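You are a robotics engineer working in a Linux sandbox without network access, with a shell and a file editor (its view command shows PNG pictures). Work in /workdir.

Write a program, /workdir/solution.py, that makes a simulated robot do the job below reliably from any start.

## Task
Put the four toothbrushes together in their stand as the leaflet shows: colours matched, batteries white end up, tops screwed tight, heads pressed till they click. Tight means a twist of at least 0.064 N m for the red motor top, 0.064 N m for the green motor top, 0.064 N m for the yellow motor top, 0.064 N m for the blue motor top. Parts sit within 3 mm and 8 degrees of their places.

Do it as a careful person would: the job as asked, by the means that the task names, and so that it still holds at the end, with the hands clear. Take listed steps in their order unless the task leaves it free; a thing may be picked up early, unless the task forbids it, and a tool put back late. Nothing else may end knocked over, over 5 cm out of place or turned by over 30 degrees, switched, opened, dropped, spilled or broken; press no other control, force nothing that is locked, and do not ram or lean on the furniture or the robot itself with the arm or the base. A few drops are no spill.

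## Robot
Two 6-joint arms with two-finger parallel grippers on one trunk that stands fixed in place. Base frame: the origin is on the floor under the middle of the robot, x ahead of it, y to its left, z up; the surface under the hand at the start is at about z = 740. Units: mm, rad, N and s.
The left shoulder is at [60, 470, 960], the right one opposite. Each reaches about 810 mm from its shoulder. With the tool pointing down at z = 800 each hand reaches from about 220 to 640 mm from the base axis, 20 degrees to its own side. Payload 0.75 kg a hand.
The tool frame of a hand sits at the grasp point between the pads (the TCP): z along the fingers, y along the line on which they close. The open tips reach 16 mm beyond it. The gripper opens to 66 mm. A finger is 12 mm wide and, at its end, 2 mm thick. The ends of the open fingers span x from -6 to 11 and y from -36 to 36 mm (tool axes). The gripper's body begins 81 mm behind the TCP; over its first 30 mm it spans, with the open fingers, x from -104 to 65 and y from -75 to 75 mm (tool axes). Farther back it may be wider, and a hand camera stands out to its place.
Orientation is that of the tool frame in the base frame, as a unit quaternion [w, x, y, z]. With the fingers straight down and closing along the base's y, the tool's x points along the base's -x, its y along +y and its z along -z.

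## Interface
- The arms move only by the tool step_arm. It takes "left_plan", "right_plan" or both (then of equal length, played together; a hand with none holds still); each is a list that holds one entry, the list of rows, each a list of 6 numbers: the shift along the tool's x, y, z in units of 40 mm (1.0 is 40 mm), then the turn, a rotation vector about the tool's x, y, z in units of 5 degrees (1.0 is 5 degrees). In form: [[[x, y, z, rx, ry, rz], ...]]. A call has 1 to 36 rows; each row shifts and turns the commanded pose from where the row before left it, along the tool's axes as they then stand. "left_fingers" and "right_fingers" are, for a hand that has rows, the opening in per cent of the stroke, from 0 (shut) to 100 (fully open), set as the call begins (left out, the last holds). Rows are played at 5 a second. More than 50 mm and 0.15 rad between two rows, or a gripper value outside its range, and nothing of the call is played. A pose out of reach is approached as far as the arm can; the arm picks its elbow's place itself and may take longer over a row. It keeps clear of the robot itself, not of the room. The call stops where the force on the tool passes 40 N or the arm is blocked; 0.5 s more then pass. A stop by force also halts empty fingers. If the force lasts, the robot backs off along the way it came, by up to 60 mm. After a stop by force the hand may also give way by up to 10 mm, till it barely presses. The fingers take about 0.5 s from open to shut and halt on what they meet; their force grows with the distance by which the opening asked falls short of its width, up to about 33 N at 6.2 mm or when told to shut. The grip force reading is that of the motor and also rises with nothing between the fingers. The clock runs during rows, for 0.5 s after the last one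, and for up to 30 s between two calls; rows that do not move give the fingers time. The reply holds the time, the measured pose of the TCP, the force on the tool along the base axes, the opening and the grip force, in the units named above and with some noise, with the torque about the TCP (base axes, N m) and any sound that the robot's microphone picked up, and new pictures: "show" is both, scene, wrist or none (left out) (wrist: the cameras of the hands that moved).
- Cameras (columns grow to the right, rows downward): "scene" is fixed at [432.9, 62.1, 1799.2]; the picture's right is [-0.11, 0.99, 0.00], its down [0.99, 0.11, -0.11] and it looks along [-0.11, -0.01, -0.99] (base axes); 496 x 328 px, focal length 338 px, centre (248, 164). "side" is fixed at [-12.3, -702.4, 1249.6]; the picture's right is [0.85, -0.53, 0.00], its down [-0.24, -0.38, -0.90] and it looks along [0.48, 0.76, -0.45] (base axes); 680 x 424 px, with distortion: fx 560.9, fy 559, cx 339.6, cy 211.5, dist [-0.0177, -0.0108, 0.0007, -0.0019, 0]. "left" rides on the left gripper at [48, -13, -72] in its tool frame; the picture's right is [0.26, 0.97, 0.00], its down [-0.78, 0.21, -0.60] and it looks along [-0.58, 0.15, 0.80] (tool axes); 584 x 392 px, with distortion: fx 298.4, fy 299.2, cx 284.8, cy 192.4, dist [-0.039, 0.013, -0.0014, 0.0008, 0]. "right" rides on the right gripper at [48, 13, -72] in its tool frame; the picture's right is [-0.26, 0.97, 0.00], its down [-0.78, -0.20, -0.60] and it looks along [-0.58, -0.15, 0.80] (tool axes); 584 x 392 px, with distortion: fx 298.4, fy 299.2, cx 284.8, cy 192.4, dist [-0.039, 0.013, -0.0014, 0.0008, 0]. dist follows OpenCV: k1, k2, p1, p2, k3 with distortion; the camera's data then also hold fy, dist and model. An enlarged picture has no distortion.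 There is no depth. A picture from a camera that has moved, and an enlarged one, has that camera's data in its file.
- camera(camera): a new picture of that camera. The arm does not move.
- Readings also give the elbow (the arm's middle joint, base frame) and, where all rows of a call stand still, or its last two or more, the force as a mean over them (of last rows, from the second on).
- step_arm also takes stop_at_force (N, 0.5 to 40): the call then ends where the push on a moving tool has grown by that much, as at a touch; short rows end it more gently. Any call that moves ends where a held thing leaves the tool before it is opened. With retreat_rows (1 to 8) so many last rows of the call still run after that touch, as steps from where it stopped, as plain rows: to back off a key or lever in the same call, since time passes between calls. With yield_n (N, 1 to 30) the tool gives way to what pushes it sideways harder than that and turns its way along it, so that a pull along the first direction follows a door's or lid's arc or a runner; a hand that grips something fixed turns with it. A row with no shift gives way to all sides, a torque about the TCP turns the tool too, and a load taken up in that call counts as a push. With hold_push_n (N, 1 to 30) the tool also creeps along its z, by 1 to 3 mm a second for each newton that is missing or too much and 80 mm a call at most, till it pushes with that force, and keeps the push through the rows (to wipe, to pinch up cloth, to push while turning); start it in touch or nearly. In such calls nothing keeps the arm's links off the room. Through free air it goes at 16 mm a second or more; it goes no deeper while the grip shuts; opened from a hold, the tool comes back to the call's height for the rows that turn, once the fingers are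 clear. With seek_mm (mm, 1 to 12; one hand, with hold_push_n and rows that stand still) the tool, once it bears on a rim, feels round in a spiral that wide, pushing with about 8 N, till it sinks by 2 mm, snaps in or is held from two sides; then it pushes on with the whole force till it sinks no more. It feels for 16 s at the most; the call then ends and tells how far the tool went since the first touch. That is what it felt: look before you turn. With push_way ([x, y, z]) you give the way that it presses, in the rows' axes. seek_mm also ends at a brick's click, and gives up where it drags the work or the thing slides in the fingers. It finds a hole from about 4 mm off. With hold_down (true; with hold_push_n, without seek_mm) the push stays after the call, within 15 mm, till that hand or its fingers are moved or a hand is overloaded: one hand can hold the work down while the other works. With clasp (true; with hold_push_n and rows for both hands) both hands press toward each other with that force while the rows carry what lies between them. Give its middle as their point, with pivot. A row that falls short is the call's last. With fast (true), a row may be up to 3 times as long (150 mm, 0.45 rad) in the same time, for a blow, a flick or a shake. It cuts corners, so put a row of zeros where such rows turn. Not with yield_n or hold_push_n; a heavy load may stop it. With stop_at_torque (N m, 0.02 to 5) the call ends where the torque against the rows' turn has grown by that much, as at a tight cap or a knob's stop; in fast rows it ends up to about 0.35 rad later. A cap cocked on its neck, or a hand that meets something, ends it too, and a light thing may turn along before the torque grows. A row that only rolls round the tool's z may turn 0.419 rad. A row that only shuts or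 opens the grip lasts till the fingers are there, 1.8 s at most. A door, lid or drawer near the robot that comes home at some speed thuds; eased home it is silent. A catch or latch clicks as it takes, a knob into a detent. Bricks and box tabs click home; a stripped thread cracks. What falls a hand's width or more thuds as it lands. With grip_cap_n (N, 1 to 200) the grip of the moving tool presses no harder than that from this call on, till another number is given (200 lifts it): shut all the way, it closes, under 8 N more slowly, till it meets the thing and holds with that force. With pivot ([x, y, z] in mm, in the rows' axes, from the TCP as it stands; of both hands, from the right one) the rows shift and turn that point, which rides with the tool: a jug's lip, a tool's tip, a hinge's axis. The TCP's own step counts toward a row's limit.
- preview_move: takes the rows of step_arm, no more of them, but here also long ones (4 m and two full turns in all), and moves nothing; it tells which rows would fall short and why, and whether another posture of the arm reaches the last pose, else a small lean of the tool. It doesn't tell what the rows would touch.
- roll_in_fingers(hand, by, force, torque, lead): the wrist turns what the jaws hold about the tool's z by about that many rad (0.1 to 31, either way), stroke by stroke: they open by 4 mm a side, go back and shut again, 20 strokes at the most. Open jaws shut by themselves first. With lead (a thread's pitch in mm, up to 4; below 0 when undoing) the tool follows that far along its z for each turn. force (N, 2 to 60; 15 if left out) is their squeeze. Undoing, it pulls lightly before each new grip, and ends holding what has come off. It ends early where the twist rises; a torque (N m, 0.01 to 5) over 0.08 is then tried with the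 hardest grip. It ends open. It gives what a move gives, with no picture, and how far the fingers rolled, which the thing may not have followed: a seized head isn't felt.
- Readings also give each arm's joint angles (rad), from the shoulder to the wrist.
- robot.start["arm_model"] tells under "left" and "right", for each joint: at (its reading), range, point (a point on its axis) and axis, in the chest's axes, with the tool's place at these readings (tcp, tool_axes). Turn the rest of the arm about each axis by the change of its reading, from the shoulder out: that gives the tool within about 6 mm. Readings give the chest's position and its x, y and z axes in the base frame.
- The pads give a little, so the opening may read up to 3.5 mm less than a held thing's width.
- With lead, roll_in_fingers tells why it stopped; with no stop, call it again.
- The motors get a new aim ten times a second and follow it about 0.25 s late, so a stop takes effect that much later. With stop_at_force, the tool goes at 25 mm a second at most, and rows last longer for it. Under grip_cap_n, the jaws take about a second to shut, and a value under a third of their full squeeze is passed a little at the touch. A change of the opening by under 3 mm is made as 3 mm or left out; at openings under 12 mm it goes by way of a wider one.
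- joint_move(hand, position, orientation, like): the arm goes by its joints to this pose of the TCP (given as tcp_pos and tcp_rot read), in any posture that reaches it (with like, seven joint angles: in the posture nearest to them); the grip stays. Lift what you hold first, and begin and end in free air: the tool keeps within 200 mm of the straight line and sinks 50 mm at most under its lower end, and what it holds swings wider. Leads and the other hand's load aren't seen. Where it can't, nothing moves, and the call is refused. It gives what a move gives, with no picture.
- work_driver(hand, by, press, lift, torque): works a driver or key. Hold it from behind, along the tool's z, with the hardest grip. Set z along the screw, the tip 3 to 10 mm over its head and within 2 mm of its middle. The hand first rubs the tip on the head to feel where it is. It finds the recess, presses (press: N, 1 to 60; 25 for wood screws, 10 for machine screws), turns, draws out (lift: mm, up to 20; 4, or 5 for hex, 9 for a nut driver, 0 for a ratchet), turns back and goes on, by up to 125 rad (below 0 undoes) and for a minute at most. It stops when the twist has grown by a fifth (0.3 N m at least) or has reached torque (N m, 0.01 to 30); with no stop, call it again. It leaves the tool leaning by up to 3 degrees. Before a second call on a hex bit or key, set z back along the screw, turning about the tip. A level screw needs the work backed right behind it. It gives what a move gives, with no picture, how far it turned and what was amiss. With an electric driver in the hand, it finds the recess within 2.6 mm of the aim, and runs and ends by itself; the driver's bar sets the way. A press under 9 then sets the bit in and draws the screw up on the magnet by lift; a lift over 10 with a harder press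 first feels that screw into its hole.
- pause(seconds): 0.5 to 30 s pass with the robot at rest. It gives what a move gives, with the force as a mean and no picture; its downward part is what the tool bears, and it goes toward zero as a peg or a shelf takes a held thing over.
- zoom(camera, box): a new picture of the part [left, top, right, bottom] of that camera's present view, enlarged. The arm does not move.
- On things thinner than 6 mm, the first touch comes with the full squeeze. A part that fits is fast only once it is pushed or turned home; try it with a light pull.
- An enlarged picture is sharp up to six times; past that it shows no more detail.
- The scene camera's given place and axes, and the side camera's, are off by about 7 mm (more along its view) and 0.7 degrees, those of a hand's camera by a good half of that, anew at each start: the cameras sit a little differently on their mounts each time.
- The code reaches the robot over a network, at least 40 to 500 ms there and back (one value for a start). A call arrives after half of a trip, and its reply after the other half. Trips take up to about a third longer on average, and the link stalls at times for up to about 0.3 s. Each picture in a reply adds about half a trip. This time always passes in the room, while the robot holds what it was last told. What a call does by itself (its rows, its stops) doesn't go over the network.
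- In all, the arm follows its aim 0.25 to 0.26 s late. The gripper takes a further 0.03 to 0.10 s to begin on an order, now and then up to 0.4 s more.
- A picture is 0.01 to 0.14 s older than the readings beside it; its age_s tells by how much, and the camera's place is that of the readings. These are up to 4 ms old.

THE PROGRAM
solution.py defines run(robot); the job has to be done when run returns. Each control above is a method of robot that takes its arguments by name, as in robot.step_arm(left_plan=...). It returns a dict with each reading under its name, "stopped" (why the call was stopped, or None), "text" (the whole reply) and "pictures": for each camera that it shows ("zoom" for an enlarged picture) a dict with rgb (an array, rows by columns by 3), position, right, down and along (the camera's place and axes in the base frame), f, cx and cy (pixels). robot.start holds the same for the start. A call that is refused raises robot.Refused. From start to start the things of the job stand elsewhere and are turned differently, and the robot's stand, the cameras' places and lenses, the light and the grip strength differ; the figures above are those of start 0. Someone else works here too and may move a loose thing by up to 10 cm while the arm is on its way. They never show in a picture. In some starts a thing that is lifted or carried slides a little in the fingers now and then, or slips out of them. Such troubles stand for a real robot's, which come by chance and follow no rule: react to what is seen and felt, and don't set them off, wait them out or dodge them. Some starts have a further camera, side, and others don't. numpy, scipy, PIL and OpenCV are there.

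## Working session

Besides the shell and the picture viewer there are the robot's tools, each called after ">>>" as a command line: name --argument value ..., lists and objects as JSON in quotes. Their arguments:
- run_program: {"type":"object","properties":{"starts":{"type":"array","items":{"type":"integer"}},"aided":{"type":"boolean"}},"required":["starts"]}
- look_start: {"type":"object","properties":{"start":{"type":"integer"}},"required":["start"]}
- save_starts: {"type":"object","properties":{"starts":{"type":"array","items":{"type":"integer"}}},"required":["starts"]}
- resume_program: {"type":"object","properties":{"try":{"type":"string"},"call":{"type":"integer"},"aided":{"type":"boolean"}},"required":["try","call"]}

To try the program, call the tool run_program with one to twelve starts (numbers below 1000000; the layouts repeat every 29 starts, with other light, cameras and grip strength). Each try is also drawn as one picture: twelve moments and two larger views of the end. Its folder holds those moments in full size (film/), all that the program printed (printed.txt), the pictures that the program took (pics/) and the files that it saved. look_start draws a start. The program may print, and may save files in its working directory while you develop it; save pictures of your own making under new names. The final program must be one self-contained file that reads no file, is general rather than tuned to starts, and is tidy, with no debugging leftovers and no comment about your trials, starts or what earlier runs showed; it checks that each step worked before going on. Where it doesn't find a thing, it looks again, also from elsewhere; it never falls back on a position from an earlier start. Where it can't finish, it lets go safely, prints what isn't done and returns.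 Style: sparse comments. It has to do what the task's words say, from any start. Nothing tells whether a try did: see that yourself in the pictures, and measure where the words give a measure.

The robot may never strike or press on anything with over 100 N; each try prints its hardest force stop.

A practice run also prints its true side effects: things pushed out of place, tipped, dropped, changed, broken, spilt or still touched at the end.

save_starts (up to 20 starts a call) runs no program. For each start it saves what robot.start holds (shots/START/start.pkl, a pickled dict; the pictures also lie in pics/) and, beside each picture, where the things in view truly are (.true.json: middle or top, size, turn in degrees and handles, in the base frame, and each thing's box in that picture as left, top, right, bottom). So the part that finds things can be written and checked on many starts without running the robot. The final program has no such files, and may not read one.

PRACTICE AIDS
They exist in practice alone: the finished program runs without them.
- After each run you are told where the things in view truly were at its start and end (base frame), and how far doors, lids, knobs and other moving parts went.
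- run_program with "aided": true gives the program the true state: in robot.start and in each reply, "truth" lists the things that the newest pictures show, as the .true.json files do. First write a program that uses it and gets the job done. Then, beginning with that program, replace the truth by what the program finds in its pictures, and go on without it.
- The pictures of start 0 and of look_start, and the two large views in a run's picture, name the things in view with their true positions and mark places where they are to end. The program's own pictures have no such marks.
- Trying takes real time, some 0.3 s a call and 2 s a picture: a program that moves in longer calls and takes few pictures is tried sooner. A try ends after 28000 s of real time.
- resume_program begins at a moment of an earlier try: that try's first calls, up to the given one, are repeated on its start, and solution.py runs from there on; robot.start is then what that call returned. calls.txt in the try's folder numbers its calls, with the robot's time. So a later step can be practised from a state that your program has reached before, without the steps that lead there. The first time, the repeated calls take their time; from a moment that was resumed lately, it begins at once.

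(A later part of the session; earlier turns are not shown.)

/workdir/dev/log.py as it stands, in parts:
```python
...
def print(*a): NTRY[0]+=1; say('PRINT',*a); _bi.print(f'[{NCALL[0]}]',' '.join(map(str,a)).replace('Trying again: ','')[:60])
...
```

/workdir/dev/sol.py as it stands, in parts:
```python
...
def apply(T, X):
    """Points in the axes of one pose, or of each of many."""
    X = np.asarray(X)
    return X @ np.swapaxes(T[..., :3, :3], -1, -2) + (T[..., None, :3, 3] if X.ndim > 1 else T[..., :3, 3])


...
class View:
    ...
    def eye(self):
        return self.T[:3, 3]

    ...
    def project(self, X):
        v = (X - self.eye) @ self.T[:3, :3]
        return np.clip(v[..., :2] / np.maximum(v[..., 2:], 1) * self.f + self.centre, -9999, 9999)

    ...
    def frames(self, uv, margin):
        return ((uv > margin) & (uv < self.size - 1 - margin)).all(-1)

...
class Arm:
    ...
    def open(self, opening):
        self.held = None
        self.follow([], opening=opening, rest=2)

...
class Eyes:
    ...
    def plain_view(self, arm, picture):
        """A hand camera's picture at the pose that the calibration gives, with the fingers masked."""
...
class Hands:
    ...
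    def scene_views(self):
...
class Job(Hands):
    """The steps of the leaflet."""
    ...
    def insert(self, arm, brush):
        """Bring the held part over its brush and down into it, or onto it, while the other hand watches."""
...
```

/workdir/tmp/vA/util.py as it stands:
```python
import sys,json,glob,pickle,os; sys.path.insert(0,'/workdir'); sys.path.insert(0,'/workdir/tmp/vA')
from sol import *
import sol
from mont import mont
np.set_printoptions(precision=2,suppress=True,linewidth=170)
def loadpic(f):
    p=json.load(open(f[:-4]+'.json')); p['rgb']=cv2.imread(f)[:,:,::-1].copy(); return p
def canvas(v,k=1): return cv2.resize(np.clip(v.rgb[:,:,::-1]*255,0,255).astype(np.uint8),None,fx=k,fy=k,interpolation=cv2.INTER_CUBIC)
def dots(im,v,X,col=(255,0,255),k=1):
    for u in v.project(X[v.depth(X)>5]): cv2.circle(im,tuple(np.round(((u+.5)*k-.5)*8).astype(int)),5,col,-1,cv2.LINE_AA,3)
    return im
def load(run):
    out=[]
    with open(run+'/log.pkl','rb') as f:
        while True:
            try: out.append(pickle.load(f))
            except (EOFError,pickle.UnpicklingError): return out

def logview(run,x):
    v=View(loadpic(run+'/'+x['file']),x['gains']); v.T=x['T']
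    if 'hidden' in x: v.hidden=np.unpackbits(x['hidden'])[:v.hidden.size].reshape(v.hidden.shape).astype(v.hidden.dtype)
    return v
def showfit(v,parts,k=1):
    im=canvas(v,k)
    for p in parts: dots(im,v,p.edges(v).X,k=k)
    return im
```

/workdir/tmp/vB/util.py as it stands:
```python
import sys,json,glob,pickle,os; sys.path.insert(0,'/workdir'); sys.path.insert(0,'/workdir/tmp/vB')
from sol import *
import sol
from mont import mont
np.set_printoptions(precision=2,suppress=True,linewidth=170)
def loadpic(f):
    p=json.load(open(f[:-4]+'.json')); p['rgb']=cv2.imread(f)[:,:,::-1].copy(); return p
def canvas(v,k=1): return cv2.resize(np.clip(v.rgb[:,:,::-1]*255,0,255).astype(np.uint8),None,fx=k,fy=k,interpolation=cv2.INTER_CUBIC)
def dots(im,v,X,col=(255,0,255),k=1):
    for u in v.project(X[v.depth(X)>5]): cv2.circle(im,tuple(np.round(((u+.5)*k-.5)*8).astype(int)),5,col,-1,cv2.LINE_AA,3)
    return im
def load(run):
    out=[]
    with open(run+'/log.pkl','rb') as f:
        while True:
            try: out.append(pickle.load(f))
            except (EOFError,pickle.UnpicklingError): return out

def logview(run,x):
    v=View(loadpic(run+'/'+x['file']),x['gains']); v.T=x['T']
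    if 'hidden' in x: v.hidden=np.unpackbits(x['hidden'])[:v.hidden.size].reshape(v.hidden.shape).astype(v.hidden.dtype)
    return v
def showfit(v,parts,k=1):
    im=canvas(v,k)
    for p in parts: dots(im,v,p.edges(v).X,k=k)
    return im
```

```bash
cd /workdir && cat src/70_job*
```

```text
# ---------------------------------------------------------------- the job

class Job(Hands):
    """The steps of the leaflet."""

    def on(self, brush, height):
        return pose(self.world.stand.T[:3, :3], brush.point(height))

    def align(self, arm, view, brush, height):
        """Shift a view, and its hand, so that a brush is seen in its place near a height."""
        trial, ray = copy(brush), unit(brush.point(height) - view.eye)
        trial.covered = max(brush.covered, FLOOR + min(height, SEAT['ring']) - 45)
        prior = block_diag(np.linalg.inv(arm.doubt + 0.3 * np.eye(3)), 1e8 * np.eye(3))
        share = brush.solids and fit_part(trial, [view], prior, (6, 4, 2.5, 1.5, 0.8, 0.5),
                                          self.world.things(brush), height, blind=30)
        shift = brush.point(height) - trial.point(height)
        if not share or share < (0.56 if arm.held else 0.45) or norm(shift) > 9:
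            arm.doubt = arm.doubt + 0.3 * np.eye(3)
            return False
        view.T = shifted(view.T, shift)
        arm.correct(shift)
        arm.doubt = 0.04 * np.eye(3) + ray @ arm.doubt @ ray * np.outer(ray, ray)
        return True

    def sight(self, arm, brush, views=None):
        """Measure where the held part is over a brush, in a view of each hand. False if it is not seen."""
        part = arm.held
        X = np.vstack([swollen(part.hull(), 5), circle(brush.point(ENTRY[part.kind] - 25), 17)[0]])
        views = views or {hand: self.eyes.close_up(hand, X) for hand in self.arms}
        for hand, view in views.items():
            self.align(hand, view, brush, ENTRY[part.kind])
        return self.see_held(arm, views[arm], views[self.other(arm)], [brush] if brush.solids else [])

    def insert(self, arm, brush):
        """Bring the held part over its brush and down into it, or onto it, while the other hand watches."""
        part, spy = arm.held, self.other(arm)
        kind, entry = part.kind, ENTRY[part.kind]
        enough, clear = entry - {'top': 2, 'head': 2.5, 'handle': 24}.get(kind, 12), max(brush.length - entry, 0)
        fall = 4 + int(entry - min(RELEASE[kind], entry - 3)) // 3

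        def over(gap, aside=0, lean=0 * EX):
            T = self.on(brush, entry + gap)
            return twisted(T, np.r_[aside * way, lean], T[:3, 3]) @ inv(arm.hold)

        def height():
            return part.point(0)[2] - FLOOR

        way, tried, (before, beyond) = EX, [], DRAW[kind]
        self.travel(arm, over(clear + 26))
        for attempt in range(6):
            if attempt % 2 == 0:
                tried.append(self.watch(spy, brush.point(entry + 5), [brush, part],
                                        [arm.T, over(clear + 7), over(RELEASE[kind] - entry)], tried))
                seen = self.sight(arm, brush, {spy: tried[-1], arm: self.view(arm)})
                if self.world.cost(arm, over(0), arm.reading('gripper_width'), PLACING[:2], [part]) == np.inf:
                    raise Trouble(f'the {part} has slid too far in the fingers')
                way, lean = plan_draw(self.world, arm, self.on(brush, entry))
            if lean.any() or abs(height() - entry - clear - 22) > 8 or norm((part.point(0) - brush.foot)[:2]) > 6:
                arm.line(over(clear + 16, 0, lean), 6)
            arm.line(over(clear + 7, 0, lean), 4, rest=2)
            if not self.sight(arm, brush) and not seen:
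                raise Trouble(f'the {part} is not seen in the fingers')
            arm.settle(over(clear + 3.5, 0 if clear else before, lean), 2.5, 1 if lean.any() else 0.7, 2)
            if clear:
                # the top first passes over the battery, which then keeps it from straying
                arm.line(over(3.5, 0, lean), 2, rest=1, free=False)
                arm.line(over(3, before, lean), 2, free=False)
            if not clear or height() < entry + 5.3:
                arm.line(over(-1.5, before, lean), 2, free=False)
                if lean.any():
                    arm.draw([over(-1, beyond, lean), over(-1, beyond * 0.7), over(-1)], fall)
                else:
                    arm.bear_down(2.5, rest=fall)
                if height() > enough and (attempt or not clear):
                    arm.bear_down(4, rest=3, seek_mm=3)
                if clear:
                    self.sight(arm, brush)
                if height() < enough:
                    return
            arm.line(shifted(arm.T, (entry + clear + 16 - height()) * UP), 6)
        raise Trouble(f'the {part} does not go in')

    def inspect(self, spy, brush, part):
        """Look for a part that was let go on a brush, if need be from more sides. True if it is there."""
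        seat, tried = SEAT[part.kind], []
        part.T, part.covered = self.on(brush, seat), FLOOR + (ENTRY[part.kind] + 1) * (part.kind in ('handle', 'battery'))
        for count in range(4):
            if count or np.abs(spy.q - PARK).max() < 0.3:
                spy = self.other(spy) if count % 2 else spy
                self.park(self.other(spy))
                tried.append(self.watch(spy, brush.point(max(seat + 15, ENTRY[part.kind] + 5)), [brush], tried=tried))
            close = self.eyes.close_up(spy, swollen(np.vstack([part.hull(), brush.point(seat - 20)]), 12))
            self.align(spy, close, brush, seat)
            best = (0.45, None)
            for lift in (0, 5, 10, 16):
                trial = copy(part)
                trial.T = shifted(part.T, lift * UP)
                share = fit_part(trial, [close], certainty([0.4, 0.4, 3, 0.5, 0.5, 15]), others=self.world.things(brush))
                if share > best[0] + 0.03:
                    best = (share, trial.T)
            if best[1] is not None:
                part.T = best[1]
                break
        part.covered = -np.inf
        return best[1] is not None

    def turn_top(self, brush, stroke, alone):
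        """Take the top of a brush and turn it clockwise, one stroke each time that this is resumed."""
        arm, opening = stroke.arm, WIDTH['top'] + 10
        poses = pose(p=brush.foot) @ stroke.poses
        view = self.view(arm, self.travel(arm, backed(poses[0], 60), alone, opening=opening, rest=2, show='wrist'))
        self.align(arm, view, brush, SEAT['top'] + 20)
        arm.settle(backed(poses[0], 38), 10, 2.5, 9, poses[0][:3, 2])
        path = list(arm.solve_all(poses)[0])
        while True:
            arm.settle(poses[0], 10, 1.5, 4)
            arm.close(WIDTH['top'], 200 if alone else 15)
            if alone:
                arm.bear_down(3, thinned(path, arm.q - path[0]))
            else:
                arm.follow(thinned(path, arm.q - path[0]), rest=1, free=False)
            arm.open(opening)
            yield stroke.sweep
            arm.follow(thinned(path[::-1]))

    def run_down(self, brush):
        """Screw a top down with one hand; at the end the handle turns along."""
        stroke = min((plan_stroke(self.world, arm, brush) for arm in self.arms), key=by_cost)
        if stroke.poses is not None:
            turned = 0
            for sweep in self.turn_top(brush, stroke, True):
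                turned += sweep
                if turned > 6.3 * np.pi:
                    break
            self.withdraw(stroke.arm, distance=55, prefer=-stroke.arm.T[:3, 2])
        brush.slack = 1

    def tighten(self, brush):
        """Hold the handle and turn the top till it sinks no more and the fingers slip on it."""
        holder, hold, stroke = plan_hold(self.world, self.arms, brush)
        T = pose(p=brush.foot) @ hold
        view = self.view(holder, self.travel(holder, backed(T, 55), opening=WIDTH['handle'] + 8, rest=2, show='wrist'))
        self.align(holder, view, brush, SEAT['top'])
        holder.settle(backed(T, 22), 10, 1.5, 3, T[:3, 2])
        holder.settle(T, 8, 1.2, 2.5, T[:3, 2])
        holder.close(WIDTH['handle'])
        top = Part('top', brush.colour, self.on(brush, SEAT['top']))
        before, turned, total = self.top_height(holder, top), 0, 0
        for sweep in self.turn_top(brush, stroke, False):
            turned, total = turned + sweep, total + sweep
            if turned > 80 * DEG:
                now = self.top_height(holder, top)
                tight = before - now < 0.45 * PITCH * turned / (2 * np.pi) and holder.grips(WIDTH['handle'])
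                before, turned = now, 0
                if tight or total > 8 * np.pi:
                    break
        self.withdraw(stroke.arm, distance=55, prefer=-stroke.arm.T[:3, 2])
        self.park(stroke.arm)
        holder.open(WIDTH['handle'] + 8)
        self.withdraw(holder, distance=55, prefer=-holder.T[:3, 2])
        if top.point(0)[2] > FLOOR + SEAT['top'] + 3.5:
            self.run_down(brush)
            raise Trouble(f'the {top} had not caught its thread')
        if not tight:
            raise Trouble(f'the {top} is not tight')
        brush.slack = 0

    def top_height(self, holder, top):
        """The height of the top's foot over the fingers that hold the handle."""
        close = self.eyes.close_up(holder, swollen(top.hull()[:64], 10))
        if fit_part(top, [close], certainty([1, 1, 4, 0.5, 0.5, 1]), (6, 3, 1.5, 0.8, 0.5)) < 0.25:
            raise Trouble(f'the {top} is not seen')
        return (top.point(0) - holder.T[:3, 3]) @ top.axis

    def choose(self, kind, brush):
        """The loose part that goes on a brush next."""
        for _ in range(3):
            if self.stale:
                self.survey()
            parts = [p for p in self.world.parts if p.kind == kind and p.colour not in set(COLOURS) - {brush.colour}]
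            if parts:
                side = np.sign(brush.foot[1] - self.world.stand.T[1, 3])
                return max(parts, key=lambda part: (self.world.perched(part), side * part.middle[1]))
            self.stale = True
        raise Trouble(f'no {kind} for the {brush} is to be found')

    def place(self, part, brush, avoid):
        """Take a part and let it go on a brush. Gives the hand that is free to watch."""
        goal = self.on(brush, RELEASE[part.kind])
        for _ in range(4):
            move = self.grip(part, goal, avoid)
            arm = move.arm
            if part.kind == 'head' and norm(part.point(0) - goal[:3, 3]) < 12 and part.axis[2] > 0.98:
                # a head that is on the shaft would lift the brush, so it is put right where it is
                arm.line(pose(goal[:3, :3], part.point(0)) @ inv(arm.hold), rest=1, free=False)
                break
            self.withdraw(arm)
            if move.final:
                self.insert(arm, brush)
                break
            self.set_down(arm, move.goal, move.opening)
            avoid.pop()
        else:
            raise Trouble(f'no grip on the {part} suits its place')
        brush.clicked = part.kind == 'head' and (arm.press(range(8, 37, 4)) or brush.clicked)
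        arm.open(move.opening)
        self.world.parts.remove(part)
        self.loose.remove((part.kind, part.colour))
        brush.newcomer = part
        self.withdraw(arm, distance=55)
        return self.other(arm)

    def mount(self, kind, brush, avoid):
        """Put the next part on a brush, and see that it sits right."""
        if any(arm.held for arm in self.arms):
            raise Trouble('a hand is not free')
        spy = self.arms[0] if brush.newcomer else self.place(self.choose(kind, brush), brush, avoid)
        part = brush.newcomer
        seen = self.inspect(spy, brush, part)
        brush.newcomer = None
        off = twist(self.on(brush, SEAT[kind]), part.T, part.point(0))
        if kind == 'head':
            right = brush.clicked and (not seen or off[2] < 4 and abs(off[5]) < 5.5 * DEG)
        else:
            right = seen and off[2] < (8.5 if kind == 'top' else 3)
        if right:
            return brush.add(kind)
        self.loose.append((part.kind, part.colour))
        self.world.parts.append(part)
        self.stale = self.stale or not seen
        raise Trouble(f'the {part} is not in its place')

    def attempt(self, step, *arguments, tries=6):
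        for count in range(tries):
            try:
                return step(*arguments)
            except Trouble as trouble:
                print(f'Trying again: {trouble}.' if count + 1 < tries else f'Giving up: {trouble}.')
                self.let_go()
        raise Trouble('a step failed every time')

    def hardship(self, kind, brush):
        try:
            return Planner(self.world, self.arms, self.choose(kind, brush)).plan(self.on(brush, RELEASE[kind])).cost
        except Trouble:
            return np.inf

    def assemble(self):
        brushes = [self.world.brushes[self.world.stand.colours[k]] for k in (0, 3, 2, 1)]
        for kind in SEAT:
            while waiting := [brush for brush in brushes if kind not in brush.kinds or brush.slack]:
                brush = max(waiting, key=lambda brush: brush.slack)
                if brush.slack:
                    self.attempt(self.run_down if brush.slack > 1 else self.tighten, brush)
                    continue
                if self.hardship(kind, brush) > 14:
                    brush = min(waiting, key=lambda brush: self.hardship(kind, brush))
                self.attempt(self.mount, kind, brush, [])

    def report(self):
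        for brush in self.world.brushes.values() if self.world else ():
            missing = [kind for kind in SEAT if kind not in brush.kinds] + ['tightening'] * bool(brush.slack)
            if missing:
                print(f'Not done on the {brush}: {", ".join(missing)}.')


def thinned(path, offset=0):
    """A path with as few rows as its turns allow."""
    step = 4 if np.abs(np.diff(path, axis=0))[:, :5].max() < 0.01 else 1
    return [q + offset for q in path[step:-1:step] + path[-1:]]


def run(robot):
    job = Job(robot)
    try:
        job.calibrate()
        job.assemble()
        print('All four toothbrushes are put together.')
    except Trouble as trouble:
        print(f'Stopped: {trouble}.')
        job.report()
    for arm in job.arms if job.world else ():
        try:
            job.park(arm)
        except Trouble as trouble:
            print(f'The {arm.side} arm stays where it is: {trouble}.')
```

```bash
cd /workdir && cat dev/util.py dev/replay.py dev/log.py build.py; ls runs | tail -15; cat tmp/svall.sh
```

```text
import sys,json,glob,pickle,os; sys.path.insert(0,'/workdir'); sys.path.insert(0,'/workdir/dev')
from sol import *
import sol
from mont import mont
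np.set_printoptions(precision=2,suppress=True,linewidth=170)
def loadpic(f):
    p=json.load(open(f[:-4]+'.json')); p['rgb']=cv2.imread(f)[:,:,::-1].copy(); return p
def canvas(v,k=1): return cv2.resize(np.clip(v.rgb[:,:,::-1]*255,0,255).astype(np.uint8),None,fx=k,fy=k,interpolation=cv2.INTER_CUBIC)
def dots(im,v,X,col=(255,0,255),k=1):
    for u in v.project(X[v.depth(X)>5]): cv2.circle(im,tuple(np.round(((u+.5)*k-.5)*8).astype(int)),5,col,-1,cv2.LINE_AA,3)
    return im
def load(run):
    out=[]
    with open(run+'/log.pkl','rb') as f:
        while True:
            try: out.append(pickle.load(f))
            except (EOFError,pickle.UnpicklingError): return out

def logview(run,x):
    v=View(loadpic(run+'/'+x['file']),x['gains']); v.T=x['T']
    if 'hidden' in x: v.hidden=np.unpackbits(x['hidden'])[:v.hidden.size].reshape(v.hidden.shape).astype(v.hidden.dtype)
    return v
def showfit(v,parts,k=1):
    im=canvas(v,k)
    for p in parts: dots(im,v,p.edges(v).X,k=k)
    return im
import sys; sys.path.insert(0,'/workdir/dev')
from util import *
import re,collections
class FL:
    def call(self,c,**k): return dict(pictures={'zoom':self.q.pop(0)})
def vec(s): return np.array(s.split(),float)
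OUT=[]
def go(run,verbose):
    L=load(run); txt=open(run+'/log.txt').read(); calls={x['n']:x for x in L if x['kind']=='call'}
    snaps=sorted(int(f.split('_')[-1][:-4]) for f in glob.glob(run+'/state_*.pkl')); job=None
    pic=lambda n:loadpic(run+'/pics/'+calls[n]['file'])
    def readings(n):
        while 'left_tcp_pos' not in calls[n]['r']: n-=1
        return calls[n]['r']
    for i,x in enumerate(L):
        if not(x['kind']=='fit' and x['tag']=='held' and L[i-1]['kind']=='fit' and L[i-1]['tag']=='held'): continue
        n=x['n']; first='zoom' not in x['file']; p=x['parts'][0]
        if first:
            job=Job.__new__(Job); job.__dict__.update(pickle.load(open(f'{run}/state_{max(s for s in snaps if s<n)}.pkl','rb')))
            fl=FL(); job.link=job.eyes.link=fl; fl.readings=readings(n)
            vs=[y for y in L[:i] if y['kind']=='view'][-2:]; views={}
            for a in job.arms: a.link=fl; a.held=None
            for y in vs:
                a=job.arms[y['side']=='right']; a.fix=y['fix']; a.nudge=np.zeros(3); a.refresh(); a.correct(y['tool'][:3,3]-a.T[:3,3]); a.doubt=(.5 if y['located'] else 4)*np.eye(3)
            for y in vs:
                a=job.arms[y['side']=='right']; job.eyes.gains[a.side]=y['gains']; v=job.eyes.plain_view(a,loadpic(run+'/'+y['file'])); v.T=y['T']; views[a]=v
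            arm=a; m=re.search(rf'\[{n} \d+s\] +held \w+ foot \[(.*?)\] turn \[(.*?)\]',txt)
            T=pose(exp_rot(-vec(m[2])*DEG)@p.T[:3,:3],p.T[:3,3]-vec(m[1])-(L[i-1]['T']-vs[1]['T'])[:3,3])
            brush=min(job.world.brushes.values(),key=lambda b:norm((b.foot-T[:3,3])[:2]))
            c=[q for q in job.world.parts if q.kind==p.kind and q.colour==p.colour] or [Part(p.kind,p.colour,T)]
            m=re.findall(r'\[(\d+) .*measure .*TRUE \[(.*?)\]',txt); m=[a for a in m if int(a[0])<n]
            part=min(c,key=lambda q:norm(q.middle-vec(m[-1][1].replace(',',' ')))) if m else c[0]
            arm.held,arm.hold=part,inv(arm.T)@T; arm.refresh()
        else:
            fl.readings=readings(n); fl.q=[pic(n-1),pic(n)]; views=None
            for a in job.arms: a.refresh()
        S=[]; _f=sol.fit_part
        def f(pt,vs,*a,**k): r=_f(pt,vs,*a,**k); S.append((round(float(r),2),vs)); return r
        sol.fit_part=f
        try: seen=job.sight(arm,brush,views)
        except Trouble: continue
        finally: sol.fit_part=_f
        ts=(calls[n]['r'].get('truth') or [])+(calls[n-1]['r'].get('truth') or []); p=arm.held
        h=[t for t in ts if t['name']==brush.colour+' brush handle']; c=[t for t in ts if p.kind in t['name'] and h and norm(np.subtract(t['centre'],h[0]['centre'])[:2])<25 and t['centre'][2]>835]
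        e=np.full(4,np.nan)
        if h and c and h[0]['centre'][2]<=799:
            d=(p.middle-brush.foot-40*UP)-(np.array(c[0]['centre'])-h[0]['centre']); los=unit((x['T'][:3,3]-brush.foot)*[1,1,0]); e=np.r_[d@los,d@np.cross(UP,los),d[2],angle(p.axis,UP)/DEG-c[0]['tilt']]
        OUT.append((p.kind,first,e,seen,S[-1][0],len(S)))
        if verbose and p.kind in verbose: print(run[-3:],n,p.kind[:3],'F' if first else ' ',int(seen),e.round(1),[s[0] for s in S][:4],len(S))
        if os.environ.get('SHOW') and str(n) in os.environ['SHOW'].split(): IM.extend(showfit(v,[p]+[brush]*bool(brush.solids)) for v in S[-1][1])
IM=[]
for run in sorted(glob.glob('/workdir/runs/'+sys.argv[1]+('' if 'start' in sys.argv[1] else '*'))): go(run,sys.argv[2:] )
for k in sorted({o[:2] for o in OUT}):
    o=[o for o in OUT if o[:2]==k]; v=np.array([a[2] for a in o]); v=v[~np.isnan(v[:,0])]
    print(k,len(o),'seen',sum(a[3] for a in o),'searched',sum(a[5]>3 for a in o),*(('median',np.median(v,0).round(1),'p80',np.percentile(abs(v),80,axis=0).round(1),'max',abs(v).max(0).round(1)) if len(v) else ()))
if IM:
    IM=[cv2.resize(i,(438,294),interpolation=cv2.INTER_AREA) for i in IM]; IM+=[0*IM[0]]*(-len(IM)%4); cv2.imwrite('/workdir/tmp/m.png',np.vstack([np.hstack(IM[i:i+4]) for i in range(0,len(IM),4)]))
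import pickle as _pk, os as _os, time as _time, sys as _sys, builtins as _bi, traceback as _tb
np.set_printoptions(precision=1,suppress=True,linewidth=220)
START=int(_os.getcwd().split('start')[-1].split('_')[0])
_logf=open('log.pkl','wb'); _txt=open('log.txt','w'); NCALL=[0]; _t0=_time.time(); NOW=[0]; LAST={}; DEPTH=[0]; JOB=[None]; TRUTH={}
import types as _ty
_m=_ty.ModuleType('sol'); _sys.modules['sol']=_m
for _k,_v in list(globals().items()):
    if isinstance(_v,type) and _v.__module__==__name__: _v.__module__='sol'; setattr(_m,_k,_v)
def rec(kind,**d): _pk.dump(dict(kind=kind,n=NCALL[0],**d),_logf); _logf.flush()
def _f(x):
    if isinstance(x,(float,np.floating)): return f'{x:.2f}'
    if isinstance(x,Arm): return x.side
    return str(x)
def say(*a): _bi.print(f'[{NCALL[0]} {NOW[0]:.0f}s]'+' '*DEPTH[0],*map(_f,a),file=_txt,flush=True)
LIMIT=(9500,9); NTRY=[0]
def print(*a): NTRY[0]+=1; say('PRINT',*a); _bi.print(f'[{NCALL[0]}]',' '.join(map(str,a)).replace('Trying again: ','')[:60])
_call=Link.call
def _logged(self,control,**kw):
    if _time.time()-_t0>LIMIT[0] or NTRY[0]>LIMIT[1]: raise RuntimeError('dev limit')
    r=_call(self,control,**kw); NCALL[0]+=1; NOW[0]=r.get('time_s',NOW[0])
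    f=sorted(_os.listdir('pics'),key=lambda n:(int(n.split('_')[0]),n))[-1] if r['pictures'] else None
    for p in r['pictures'].values(): p['file']=LAST['file']='pics/'+f
    rec('call',name=control,kw=kw,r={k:v for k,v in r.items() if k!='pictures'},file=f,wall=_time.time()-_t0)
    for t in r.get('truth') or []: TRUTH[t['name']]=t
    LAST['truth']=r.get('truth') or LAST.get('truth',[])
    extra=[x[:150] for x in r['text'].split('\n') if not x.startswith(('left_','right_','time_s','chest','left joints','right joints','pictures','truth','stops so far'))]
    if control not in('zoom','camera') and extra: say('>',extra)
    return r
Link.call=_logged
def _wrap(cls,name,before=None,after=None):
    f=getattr(cls,name)
    def g(self,*a,**k):
        s=before(self,*a,**k) if before else None; DEPTH[0]+=1
        try: r=f(self,*a,**k)
        except Trouble as e: say('!!',name,e); raise
        finally: DEPTH[0]-=1
        try: after and after(self,r,s,*a,**k)
        except Exception: say('LOGBUG',name,_tb.format_exc()[-300:])
        return r
    setattr(cls,name,g)
_vi=View.__init__
def _view_init(self,picture,gains): _vi(self,picture,gains); self.file=picture.get('file')
View.__init__=_view_init
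def keep(tag,v,parts,**k):
    rec('fit',tag=tag,file=v.file,T=v.T,gains=v.gains,hidden=np.packbits(v.hidden>0),parts=[copy(p) for p in parts if p is not None and p.solids],**k)
def _hv(self,v,pred,arm,*a,**k):
    d=twist(pred,v.T,arm.T[:3,3]); LAST['view']=v
    rec('view',file=v.file,side=arm.side,T=v.T,pred=pred,located=v.doubt[0,0]<1,gains=v.gains,tool=arm.T,read=arm.read,width=arm.reading('gripper_width'),camera=arm.camera,fix=arm.fix)
    say('view',v.file[5:-4],'innov' if v.doubt[0,0]<1 else 'unlocated',*([d[:3],'nudge',arm.nudge] if v.doubt[0,0]<1 else []))
_wrap(Eyes,'hand_view',lambda s,arm,*a,**k:arm.camera_at(arm.read)[0],_hv)
_wrap(Eyes,'close_up',None,lambda s,r,*a,**k:LAST.update(close=r))
_fit=fit_part
def fit_part(part,*a,**k):
    r=_fit(part,*a,**k); LAST.setdefault('shares',[]).append(round(float(r),2)); return r
def shares(): return LAST.pop('shares',[])
def tilt(p): return round(angle(p.axis,UP)/DEG)
def gdesc(G): return round(np.arctan2(-G[2,0],-G[2,2])/DEG)
def near_truth(p):
    c=[t for t in LAST.get('truth',[]) if p.kind in t['name'] and (p.kind in('battery','head') or p.colour in t['name'])]
    if not c: return ''
    t=min(c,key=lambda t:norm(t['centre']-p.middle)); return f"TRUE {t['centre']} t{t['tilt']} y{t['yaw']}"
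def snapshot(job):
    d={k:v for k,v in job.__dict__.items()}; link=job.link; rb,rd=link.robot,link.readings; link.robot=link.readings=None
    _pk.dump(d,open(f'state_{NCALL[0]}.pkl','wb')); link.robot,link.readings=rb,rd
def _mount(s,kind,brush,*a): JOB[0]=s; say('=== MOUNT',kind,brush); snapshot(s)
_wrap(Job,'mount',_mount)
for _n in('run_down','tighten'): _wrap(Job,_n,lambda s,b,n=_n:(say('===',n,b),JOB.__setitem__(0,s),snapshot(s)))
for _n in('let_go','put_away','set_down','insert'): _wrap(Job,_n,lambda s,*a,n=_n,**k:say(n))
_wrap(Job,'survey',lambda s:say('survey'),lambda s,r,_:(shares(),say('found',len(s.world.parts),'of',len(s.loose),*[f'{p}{p.middle.round().astype(int)}t{tilt(p)}' for p in s.world.parts]),rec('world',world=s.world)))
_wrap(Planner,'plan',None,lambda s,m,*a:say('plan',s.part,m.arm,'cost',m.cost,'take',gdesc(m.take),'give',gdesc(m.give),'open',m.opening,'tip s',apply(m.take,16*UP)[2],'' if m.final else f'STAGE {m.goal[:3,3]} {m.goal[:3,2]}'))
_wrap(Job,'measure',lambda s,arm,p,v:(p.middle,shares()),lambda s,r,o,arm,p,v:(say('measure',p,r,'moved',p.middle-o[0],'tilt',tilt(p),'nudge',arm.nudge,shares()[:8],near_truth(p)),keep('measure',LAST['close'],[p],truth=near_truth(p))))
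_wrap(Job,'refind',None,lambda s,r,_,p,v,rad,*a:say('refind',p,r,p.middle) if rad>50 or not r else None)
def _sh(s,r,o,arm,own,second=None,others=()):
    say('held',r,'foot',arm.held.point(0)-o[0][:3,3],'turn',log_rot(arm.held.T[:3,:3]@o[0][:3,:3].T)/DEG,shares(),[round(float(v.share),2) for v in (own,second) if v],near_truth(arm.held))
    for v in [own]+[second]*bool(second): keep('held',v,[arm.held,*others])
_wrap(Job,'see_held',lambda s,arm,*a,**k:(arm.held.T,shares()),_sh)
_wrap(Job,'align',lambda s,arm,v,*a:(v.eye.copy(),shares()),lambda s,r,o,arm,v,b,h:say('align',arm,v.eye-o[0],shares()) if b.solids else None)
_wrap(Job,'watch',None,lambda s,v,o,spy,t,*a,**k:say('watch',spy,'from',(v.eye-t).round()))
_wrap(Job,'inspect',lambda s,*a:shares(),lambda s,r,o,arm,b,p:(say('inspect',p,r,p.point(0)-b.foot-SEAT[p.kind]*UP,log_rot(p.T[:3,:3])/DEG,shares(),near_truth(p)),keep('inspect',LAST['close'],[p,b])))
_wrap(Job,'top_height',lambda s,*a:shares(),lambda s,r,o,h,t:(say('top z',r,shares(),near_truth(t)),keep('topz',LAST['close'],[t])))
_wrap(Arm,'settle',lambda s,T,*a,**k:NCALL[0],lambda s,r,o,T,*a,**k:say('settle',s.foot(T)-s.foot(s.T),'n',NCALL[0]-o,'bend',s.q[2]-.19))
def _bd(s,r,T,force,path=(),rest=0,**k):
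    say('bear',force,k.get('seek_mm',''),'moved',s.T[:3,3]-T[:3,3],*(['foot',s.held.point(0)-min((b.foot for b in JOB[0].world.brushes.values()),key=lambda f:norm(f-s.held.point(0)))] if s.held else []),'F',s.reading('wrist_force'),'Tq',s.reading('wrist_torque'))
_wrap(Arm,'bear_down',lambda s,*a,**k:s.T,_bd)
_wrap(Arm,'press',lambda s,f:s.T,lambda s,r,T,f:say('press',r,s.T[:3,3]-T[:3,3]))
_wrap(Arm,'close',None,lambda s,r,*a:say('closed',s.reading('gripper_width'),s.reading('grip_force')))
_pd=plan_draw
def plan_draw(w,arm,g):
    way,lean=_pd(w,arm,g); say('draw way',way,'lean',norm(lean)/DEG); return way,lean
_ps=plan_hold
def plan_hold(*a):
    h,G,s=_ps(*a); say('hold',h,gdesc(G),G[2,3],'turn',gdesc(s.poses[0]),s.sweep/DEG,s.cost); return h,G,s
_run=run; _init=Job.__init__; RESUME=(open('/workdir/tmp/resume.txt').read().split() if _os.path.exists('/workdir/tmp/resume.txt') else None)
def run(robot):
    if robot.start['time_s']>0:
        def init(self,robot):
            self.__dict__.update(_pk.load(open(RESUME[0],'rb'))); self.link.robot,self.link.readings=robot,robot.start; NCALL[0]=int(RESUME[0].split('_')[-1][:-4])
        Job.__init__=init; Job.calibrate=lambda s:None
    try: _run(robot)
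    except Exception as e: say(_tb.format_exc()); _bi.print('CRASH',repr(e)[:100])
    finally: say('END wall',_time.time()-_t0,'cpu',_time.process_time())
import glob,sys
src=''.join(open(f).read() for f in sorted(glob.glob('/workdir/src/*.py')))
open('/workdir/dev/sol.py','w').write(src)
if len(sys.argv)>1:
    extra=''.join('\n'+open('/workdir/dev/'+a).read() for a in sys.argv[1:] if a!='final')
    open('/workdir/solution.py','w').write(src+extra)
032_start74
032_start90
032_start96
033_start116
033_start117
033_start118
033_start119
033_start120
033_start121
033_start122
033_start123
033_start124
033_start125
033_start126
033_start127
export OMP_NUM_THREADS=1 OPENBLAS_NUM_THREADS=1; cd /workdir; python3 build.py; (python3 tmp/sv.py 16 1 2 7 8 10 > tmp/o1.txt & python3 tmp/sv.py 14 18 20 21 22 25 > tmp/o2.txt; wait); cat tmp/o1.txt tmp/o2.txt | sed 's/leaf.*min/min/; s/[a-z]* top? t[0-9]* s0.[4-9][0-9] *|* *//g'
```

```bash
cd /workdir && cat tmp/sv.py; cat > tmp/hp.py <<'E'
import json,glob,numpy as np
for s in range(29):
    T={}
    for f in glob.glob(f'/workdir/shots/{s}/pics/*.true.json'):
        d=json.load(open(f))
        for t in (d if isinstance(d,list) else d.get('things',d.get('truth'))): T[t['name']]=t
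    if s==0: print(list(T)); print([v for k,v in T.items() if 'head' in k or 'stand' in k or 'mat' in k][:8])
    st=[v for k,v in T.items() if 'stand' in k]
    print(s,len(T),[(np.round(v['centre']).tolist(),v.get('yaw'),v.get('tilt')) for k,v in T.items() if 'head' in k], [(v['centre'],v.get('yaw')) for v in st][:1])
E
python3 tmp/hp.py | cut -c1-330
```

```text
import sys,time; sys.path.insert(0,'/workdir/dev')
from util import *
def dataset(S):
    run=f'/workdir/runs/024_start{S}'; L=load(run); views=[]; 
    whole=[x for x in L if x['kind']=='shot' and x['tag']=='whole'][0]; st=Stand(whole['stand'])
    def mk(x):
        v=View(loadpic(run+'/'+x['file']),x['gains']); v.T=x['T']; return v
    tiles=[mk(x) for x in L if x['kind']=='shot' and x['tag']=='tile']
    hands=[]; calib=[]
    for k,x in enumerate(L):
        if x['kind']=='view':
            v=mk(x); v.doubt=1 if x['located'] else 3; T=v.T; v.T=x['camera']
            for side in(-1,1): v.paint(v.hidden,finger_corners(x['width'],side),2)
            v.T=T
            if L[k+1]['kind']=='mark': hands.append(v)
            elif not any(y['kind']=='shot' for y in L[k+1:k+3]): calib.append(v)
    truth=[x for x in L if x['kind']=='truth'][0]['things']
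    return st,mk(whole),tiles,hands,calib,truth
KN={'brush handle':'handle','motor top':'top','name ring':'ring','battery':'battery','brush head':'head'}
def compare(parts,truth,off):
    out=[]
    for p in parts:
        c=[t for t in truth if KN.get(t['name'].split(' ',1)[1])==p.kind and (p.kind in('battery','head') or t['name'].startswith(p.colour))]
        if not c: out.append(f'{p}? t{angle(p.axis,UP)/DEG:.0f} s{p.score:.2f}'); continue
        t=min(c,key=lambda t:norm(t['centre']-p.middle)); d=p.middle-t['centre']-off; tilt=angle(p.axis,UP)/DEG
        dt=abs(tilt-t['tilt']); dt=min(dt,abs(180-tilt-t['tilt'])) if p.kind=='ring' else dt
        if p.kind=='head' and norm(d)>30 and tilt<3 and p.score>.3: continue
        if norm(d)>6 or dt>8 or p.score<0.3: out.append(f"{p}: d{d.round()} t{tilt:.0f}/{t['tilt']} s{p.score:.2f}")
    return out
if __name__=='__main__':
  for S in map(int,sys.argv[1:]):
    st,whole,tiles,hands,calib,truth=dataset(S); t0=time.time(); parts=[]; spots=grid((210,740),(-450,560),4); views=tiles+hands+(calib[:2]+calib[8:10] if 1 else [])
    lf=Leaflet([whole]+views,st); t1=time.time(); cl=Cloths([whole]+views); spots=spots[cl.distance(spots+TABLE*UP)>8]; t2=time.time()
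    wanted=[(k,c) for k in('top','handle') for c in COLOURS]+[('battery','purple')]*4+[('head','cyan')]*4+[('ring',c) for c in COLOURS]
    for k,c in wanted:
        p,sc=search(k,c,views,spots,st,parts,[lf])
        if p: p.score=sc; parts.append(p)
        else: print('  missing',k,c)
    off=np.median([p.middle-min((t['centre'] for t in truth),key=lambda c:norm(c-p.middle)) for p in parts],0)
    print(S,'t',round(t1-t0),round(t2-t1),round(time.time()-t2),'leaf',apply(inv(st.T),lf.T[:3,3])[:2].round(),round(log_rot(lf.T[:3,:3])[2]/DEG),'off',off.round(1),'min',round(min(p.score for p in parts),2),' | '.join(compare(parts,truth,off)))
    pickle.dump((st.T,[(p.kind,p.colour,p.T) for p in parts],lf,cl),open(f'/workdir/tmp/found{S}.pkl','wb'))
['red brush handle', 'purple battery', 'red name ring', 'green brush handle', 'green name ring', 'yellow brush handle', 'yellow name ring', 'blue brush handle', 'blue name ring', 'red motor top', 'white brush head', 'green motor top']
[{'name': 'white brush head', 'centre': [513.0, 243.0, 784.0], 'size': [14.0, 17.0, 69.0], 'yaw': -90.0, 'tilt': 0, 'foot_top_z': [750.0, 819.0], 'box': [287, 176, 299, 209]}]
0 12 [([513.0, 243.0, 784.0], -90.0, 0)] []
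1 12 [([563.0, 243.0, 784.0], -90.0, 0)] []
2 12 [([513.0, 293.0, 784.0], -90.0, 0)] []
3 12 [([513.0, 343.0, 784.0], -90.0, 0)] []
4 12 [([513.0, 293.0, 784.0], -90.0, 0)] []
5 12 [([513.0, 293.0, 784.0], -90.0, 0)] []
6 12 [([563.0, 243.0, 784.0], -90.0, 0)] []
7 12 [([463.0, 343.0, 784.0], -90.0, 0)] []
8 12 [([563.0, 243.0, 784.0], -90.0, 0)] []
9 12 [([563.0, 243.0, 784.0], -90.0, 0)] []
10 12 [([463.0, 243.0, 784.0], -90.0, 0)] []
11 12 [([513.0, 293.0, 784.0], -90.0, 0)] []
12 12 [([513.0, 243.0, 784.0], -90.0, 0)] []
13 12 [([513.0, 293.0, 784.0], -90.0, 0)] []
14 12 [([513.0, 243.0, 784.0], -90.0, 0)] []
15 12 [([563.0, 243.0, 784.0], -90.0, 0)] []
16 12 [([563.0, 243.0, 784.0], -90.0, 0)] []
17 12 [([563.0, 243.0, 784.0], -90.0, 0)] []
18 12 [([563.0, 243.0, 784.0], -90.0, 0)] []
19 12 [([513.0, 293.0, 784.0], -90.0, 0)] []
20 12 [([563.0, 243.0, 784.0], -90.0, 0)] []
21 12 [([563.0, 243.0, 784.0], -90.0, 0)] []
22 12 [([563.0, 243.0, 784.0], -90.0, 0)] []
23 12 [([563.0, 243.0, 784.0], -90.0, 0)] []
24 12 [([563.0, 243.0, 784.0], -90.0, 0)] []
25 12 [([563.0, 243.0, 784.0], -90.0, 0)] []
26 12 [([563.0, 243.0, 784.0], -90.0, 0)] []
27 12 [([513.0, 293.0, 784.0], -90.0, 0)] []
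28 12 [([563.0, 243.0, 784.0], -90.0, 0)] []
```

```bash
cd /workdir && for s in 116 117 118 119 120 121 122 123 124 125 126 127; do echo $s; grep -a "found" runs/033_start$s/log.txt | sed -E 's/(red|green|blue|yellow) (top|handle|ring)\[[^]]*\]t[0-9]+ ?//g; s/battery\[[^]]*\]t[0-9]+ ?//g' | cut -c1-170; done
```

```text
116
[43 117s] found 18 of 20 head[ 508 -231  785]t0 head[ 508 -170  785]t0 
[433 922s]  found 11 of 11 head[ 504 -235  785]t0 head[ 503 -176  785]t0 head[ 551 -468  775]t0 head[ 533 -472  775]t0 
117
[43 120s] found 20 of 20 head[ 556 -172  785]t0 head[ 557 -231  785]t0 head[557 238 785]t0 head[558 175 785]t0 
[896 2002s]  found 1 of 2 head[ 557 -172  785]t0
[997 2245s]  found 0 of 2
[1017 2304s]  found 2 of 2 head[ 590 -461  775]t0 head[ 562 -455  775]t0
[1038 2372s]  found 2 of 2 head[ 592 -474  775]t0 head[ 596 -458  775]t0
[1059 2441s]  found 0 of 2
[1079 2501s]  found 2 of 2 head[ 571 -468  775]t0 head[ 580 -441  775]t0
[1100 2570s]  found 2 of 2 head[ 601 -465  775]t0 head[ 602 -450  775]t0
118
[43 118s] found 19 of 20 head[ 506 -172  785]t0 head[ 507 -112  785]t0 head[508 237 785]t0 head[508 296 785]t0 
[694 1567s] found 5 of 5 head[ 505 -173  785]t0 head[ 505 -114  785]t0 head[507 233 785]t0 head[507 293 785]t0 
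[776 1748s]  found 4 of 4 head[ 504 -113  785]t0 head[508 297 785]t0 head[507 237 785]t0 head[ 402 -303  748]t98
[1112 2494s]  found 1 of 1 head[ 545 -408  775]t0
[1134 2559s]  found 1 of 1 head[ 544 -405  775]t0
[1156 2625s]  found 0 of 1
[1177 2682s]  found 0 of 1
[1198 2737s]  found 1 of 1 head[ 544 -405  775]t0
119
[46 127s] found 20 of 20 head[ 521 -136  785]t0 head[526 334 785]t0 head[525 273 785]t0 head[510 -77 785]t0 
120
[43 126s] found 19 of 20 head[ 501 -170  785]t0 head[503 239 785]t0 head[ 502 -110  785]t0 
[907 2206s]  found 2 of 4 head[ 499 -110  785]t0 head[ 524 -380  775]t0
[929 2280s]  found 4 of 4 head[500 240 785]t0 head[ 498 -110  785]t0 head[ 536 -418  775]t0 head[ 378 -322  775]t1
[951 2353s]  found 0 of 4
[972 2419s]  found 2 of 4 head[ 498 -110  785]t0 head[ 546 -406  775]t0
[994 2493s]  found 3 of 4 head[500 240 785]t0 head[ 498 -110  785]t0 head[ 542 -425  775]t0
121
[43 120s] found 20 of 20 head[ 512 -119  785]t0 head[ 511 -179  785]t0 head[516 290 785]t0 head[517 229 785]t0 
[119 332s]  found 18 of 18 head[ 511 -119  785]t0 head[515 229 785]t0 head[ 510 -179  785]t0 head[516 290 785]t0 
[553 1373s]  found 9 of 9 head[ 512 -119  785]t0 head[516 290 785]t0 head[ 510 -179  785]t0 head[ 516 -408  775]t0 
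[748 1807s]  found 3 of 4 head[ 510 -179  785]t0 head[ 511 -120  785]t0 head[ 528 -416  775]t0
[769 1877s]  found 2 of 4 head[ 510 -179  785]t0 head[ 511 -119  785]t0
[855 2078s] found 2 of 2 head[516 290 785]t0 head[ 540 -431  775]t0
[904 2199s]  found 1 of 1 head[ 538 -426  775]t0
[925 2266s]  found 1 of 1 head[ 534 -470  750]t92
[947 2342s]  found 1 of 1 head[ 529 -425  775]t0
[968 2407s]  found 1 of 1 head[ 538 -432  775]t0
[989 2475s]  found 1 of 1 head[ 543 -423  775]t0
122
[43 120s] found 19 of 20 head[ 558 -239  785]t0 head[ 558 -178  785]t0 head[559 170 785]t1 
[1094 2264s]  found 1 of 2 head[558 229 785]t0
[1145 2374s] found 1 of 1 head[ 623 -522  750]t93
[1167 2440s]  found 1 of 1 head[ 592 -470  775]t0
[1189 2503s]  found 0 of 1
[1210 2561s]  found 0 of 1
[1231 2617s]  found 0 of 1
[1231 2617s]  !! mount no head for the yellow brush is to be found
[1231 2617s] PRINT Trying again: no head for the yellow brush is to be found.
[1252 2673s]  found 1 of 1 head[ 570 -465  775]t0
[1274 2737s]  found 0 of 1
[1295 2793s]  found 0 of 1
[1316 2849s]  found 1 of 1 head[ 601 -470  775]t0
[1338 2912s]  found 0 of 1
[1359 2969s]  found 0 of 1
[1380 3025s]  found 1 of 1 head[ 606 -463  775]t0
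123
[48 143s] found 18 of 20 head[483 -60 785]t0 head[ 483 -120  785]t0 
[677 1572s]  found 9 of 9 head[ 484 -120  785]t0 head[ 506 -359  775]t0 head[484 -59 785]t0 head[ 531 -360  775]t0 
[916 2172s]  found 2 of 4 head[483 -59 785]t0 head[ 484 -119  785]t0
[1135 2725s] found 1 of 2 head[484 347 785]t0
[1188 2849s] found 0 of 1
[1209 2910s] found 0 of 1
[1230 2971s] found 1 of 1 head[ 525 -366  775]t0
[1252 3042s]  found 1 of 1 head[ 554 -364  775]t0
[1274 3112s]  found 0 of 1
[1295 3173s]  found 0 of 1
[1316 3234s]  found 0 of 1
[1316 3234s]  !! mount no head for the yellow brush is to be found
[1316 3234s] PRINT Trying again: no head for the yellow brush is to be found.
[1337 3296s]  found 0 of 1
[1358 3357s]  found 1 of 1 head[ 525 -365  775]t0
124
[43 122s] found 16 of 20 
[1062 2364s] found 4 of 4 head[ 555 -222  785]t0 head[ 553 -163  785]t0 head[ 591 -450  775]t0 head[555 243 785]t0
[1084 2436s]  found 4 of 4 head[555 247 785]t1 head[ 553 -222  785]t0 head[ 553 -162  785]t0 head[ 586 -509  749]t89
125
[43 135s] found 20 of 20 head[ 570 -207  785]t0 head[576 263 785]t0 head[577 200 785]t0 head[ 571 -146  785]t0 
[1010 2541s]  found 4 of 4 head[ 590 -447  775]t0 head[ 561 -150  785]t0 head[ 573 -446  775]t0 head[ 615 -448  775]t0
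[1031 2622s]  found 4 of 4 head[ 570 -148  785]t0 head[576 264 785]t0 head[ 603 -454  775]t0 head[575 203 785]t0
[1052 2702s]  found 1 of 4 head[ 586 -452  775]t0
[1073 2780s]  found 2 of 4 head[ 596 -416  775]t0 head[ 570 -147  785]t0
126
[43 120s] found 20 of 20 head[472 244 785]t0 head[472 184 785]t0 head[ 493 -449  775]t0 head[ 518 -457  775]t0 
127
[43 127s] found 20 of 20 head[ 505 -115  785]t0 head[ 505 -175  785]t0 head[507 294 785]t0 head[507 232 785]t0 
[831 2105s]  found 4 of 4 head[ 505 -116  785]t0 head[ 534 -383  775]t0 head[ 526 -414  775]t0 head[505 293 785]t1
[852 2185s]  found 2 of 4 head[506 293 785]t0 head[506 235 785]t0
[880 2291s]  found 3 of 4 head[ 504 -115  785]t0 head[504 289 785]t0 head[ 542 -391  775]t0
[901 2367s]  found 4 of 4 head[ 503 -118  785]t1 head[ 524 -376  775]t0 head[ 543 -394  775]t0 head[ 501 -415  775]t0
[922 2444s]  found 3 of 4 head[506 293 785]t0 head[ 566 -452  751]t95 head[ 504 -116  785]t0
```

View /workdir/start0/pics/000_side.png

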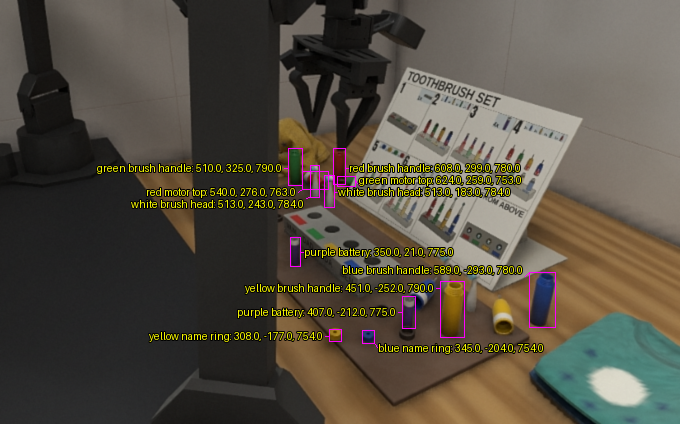

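```bash
cd /workdir && cat > dev/sv.py <<'E'
import sys,time; sys.path.insert(0,'/workdir/dev')
from util import *
import re
class FL:
    def call(self,c,**k):
        p=self.q.pop(0); return dict(pictures={'zoom':p,'scene':p,'side':p})
def surveys(run):
    """yield (n, job before, hand views, fixed views, world after, calls)"""
    L=load(run); txt=open(run+'/log.txt').read(); calls={x['n']:x for x in L if x['kind']=='call'}
    begins=[int(n) for n in re.findall(r'\[(\d+) \d+s\] +survey',txt)]
    snaps=sorted(int(f.split('_')[-1][:-4]) for f in glob.glob(run+'/state_*.pkl'))
    ends=[x for x in L if x['kind']=='world']
    for e in ends:
        b=max(n for n in begins if n<e['n'])
        s=max([s for s in snaps if s<=b] or [snaps[0]])
        job=Job.__new__(Job); job.__dict__.update(pickle.load(open(f'{run}/state_{s}.pkl','rb')))
        fl=FL(); job.link=job.eyes.link=fl
        for a in job.arms: a.link=fl; a.held=None
        hands=[]
        for y in L:
            if y['kind']=='view' and b<y['n']<=e['n']:
                fl.readings=calls[y['n']]['r']; a=job.arms[y['side']=='right']; a.fix=y['fix']; a.nudge=np.zeros(3)
                job.eyes.gains[a.side]=y['gains']; v=job.eyes.plain_view(a,loadpic(run+'/'+y['file'])); v.T=y['T']; v.doubt=(.5 if y['located'] else 4)*np.eye(3); v.file=y['file']; hands.append(v)
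        fl.q=[loadpic(run+'/pics/'+calls[n]['file']) for n in range(b+1,e['n']+1) if calls[n]['name'] in('camera','zoom')]
        try: fixed=job.scene_views()
        except IndexError: fixed=[]
        yield e['n'],job,hands,fixed,e['world'],calls
def crop(v,X,size=110,pad=1.5):
    uv=v.project(X); c=(uv.min(0)+uv.max(0))/2; h=max(np.ptp(uv,axis=0).max()*pad/2,12)
    M=np.array([[size/2/h,0,size/2-c[0]*size/2/h],[0,size/2/h,size/2-c[1]*size/2/h]])
    return cv2.warpAffine(canvas(v),M,(size,size),flags=cv2.INTER_CUBIC)
E
cat > tmp/a.py <<'E'
import sys; sys.path.insert(0,'/workdir/dev')
from sv import *
rows=[]
for S in sys.argv[1:]:
    n,job,hands,fixed,w,calls=next(surveys(f'/workdir/runs/033_start{S}'))
    st=w.stand
    for y in (205,-205):
        X=apply(st.T,[[88,y+d,z] for d in(-40,40) for z in(750,820)])
        ims=[crop(v,X,170,1.2) for v in hands+fixed if v.frames(v.project(X.mean(0)),0)][:8]
        ims+=[0*ims[0]]*(8-len(ims)); rows.append(np.hstack(ims))
cv2.imwrite('/workdir/tmp/m.png',np.vstack(rows))
E
export OMP_NUM_THREADS=1 OPENBLAS_NUM_THREADS=1; python3 build.py; time python3 tmp/a.py 124 116 123
```

```text
real	0m7.539s
user	0m6.699s
sys	0m0.458s
```

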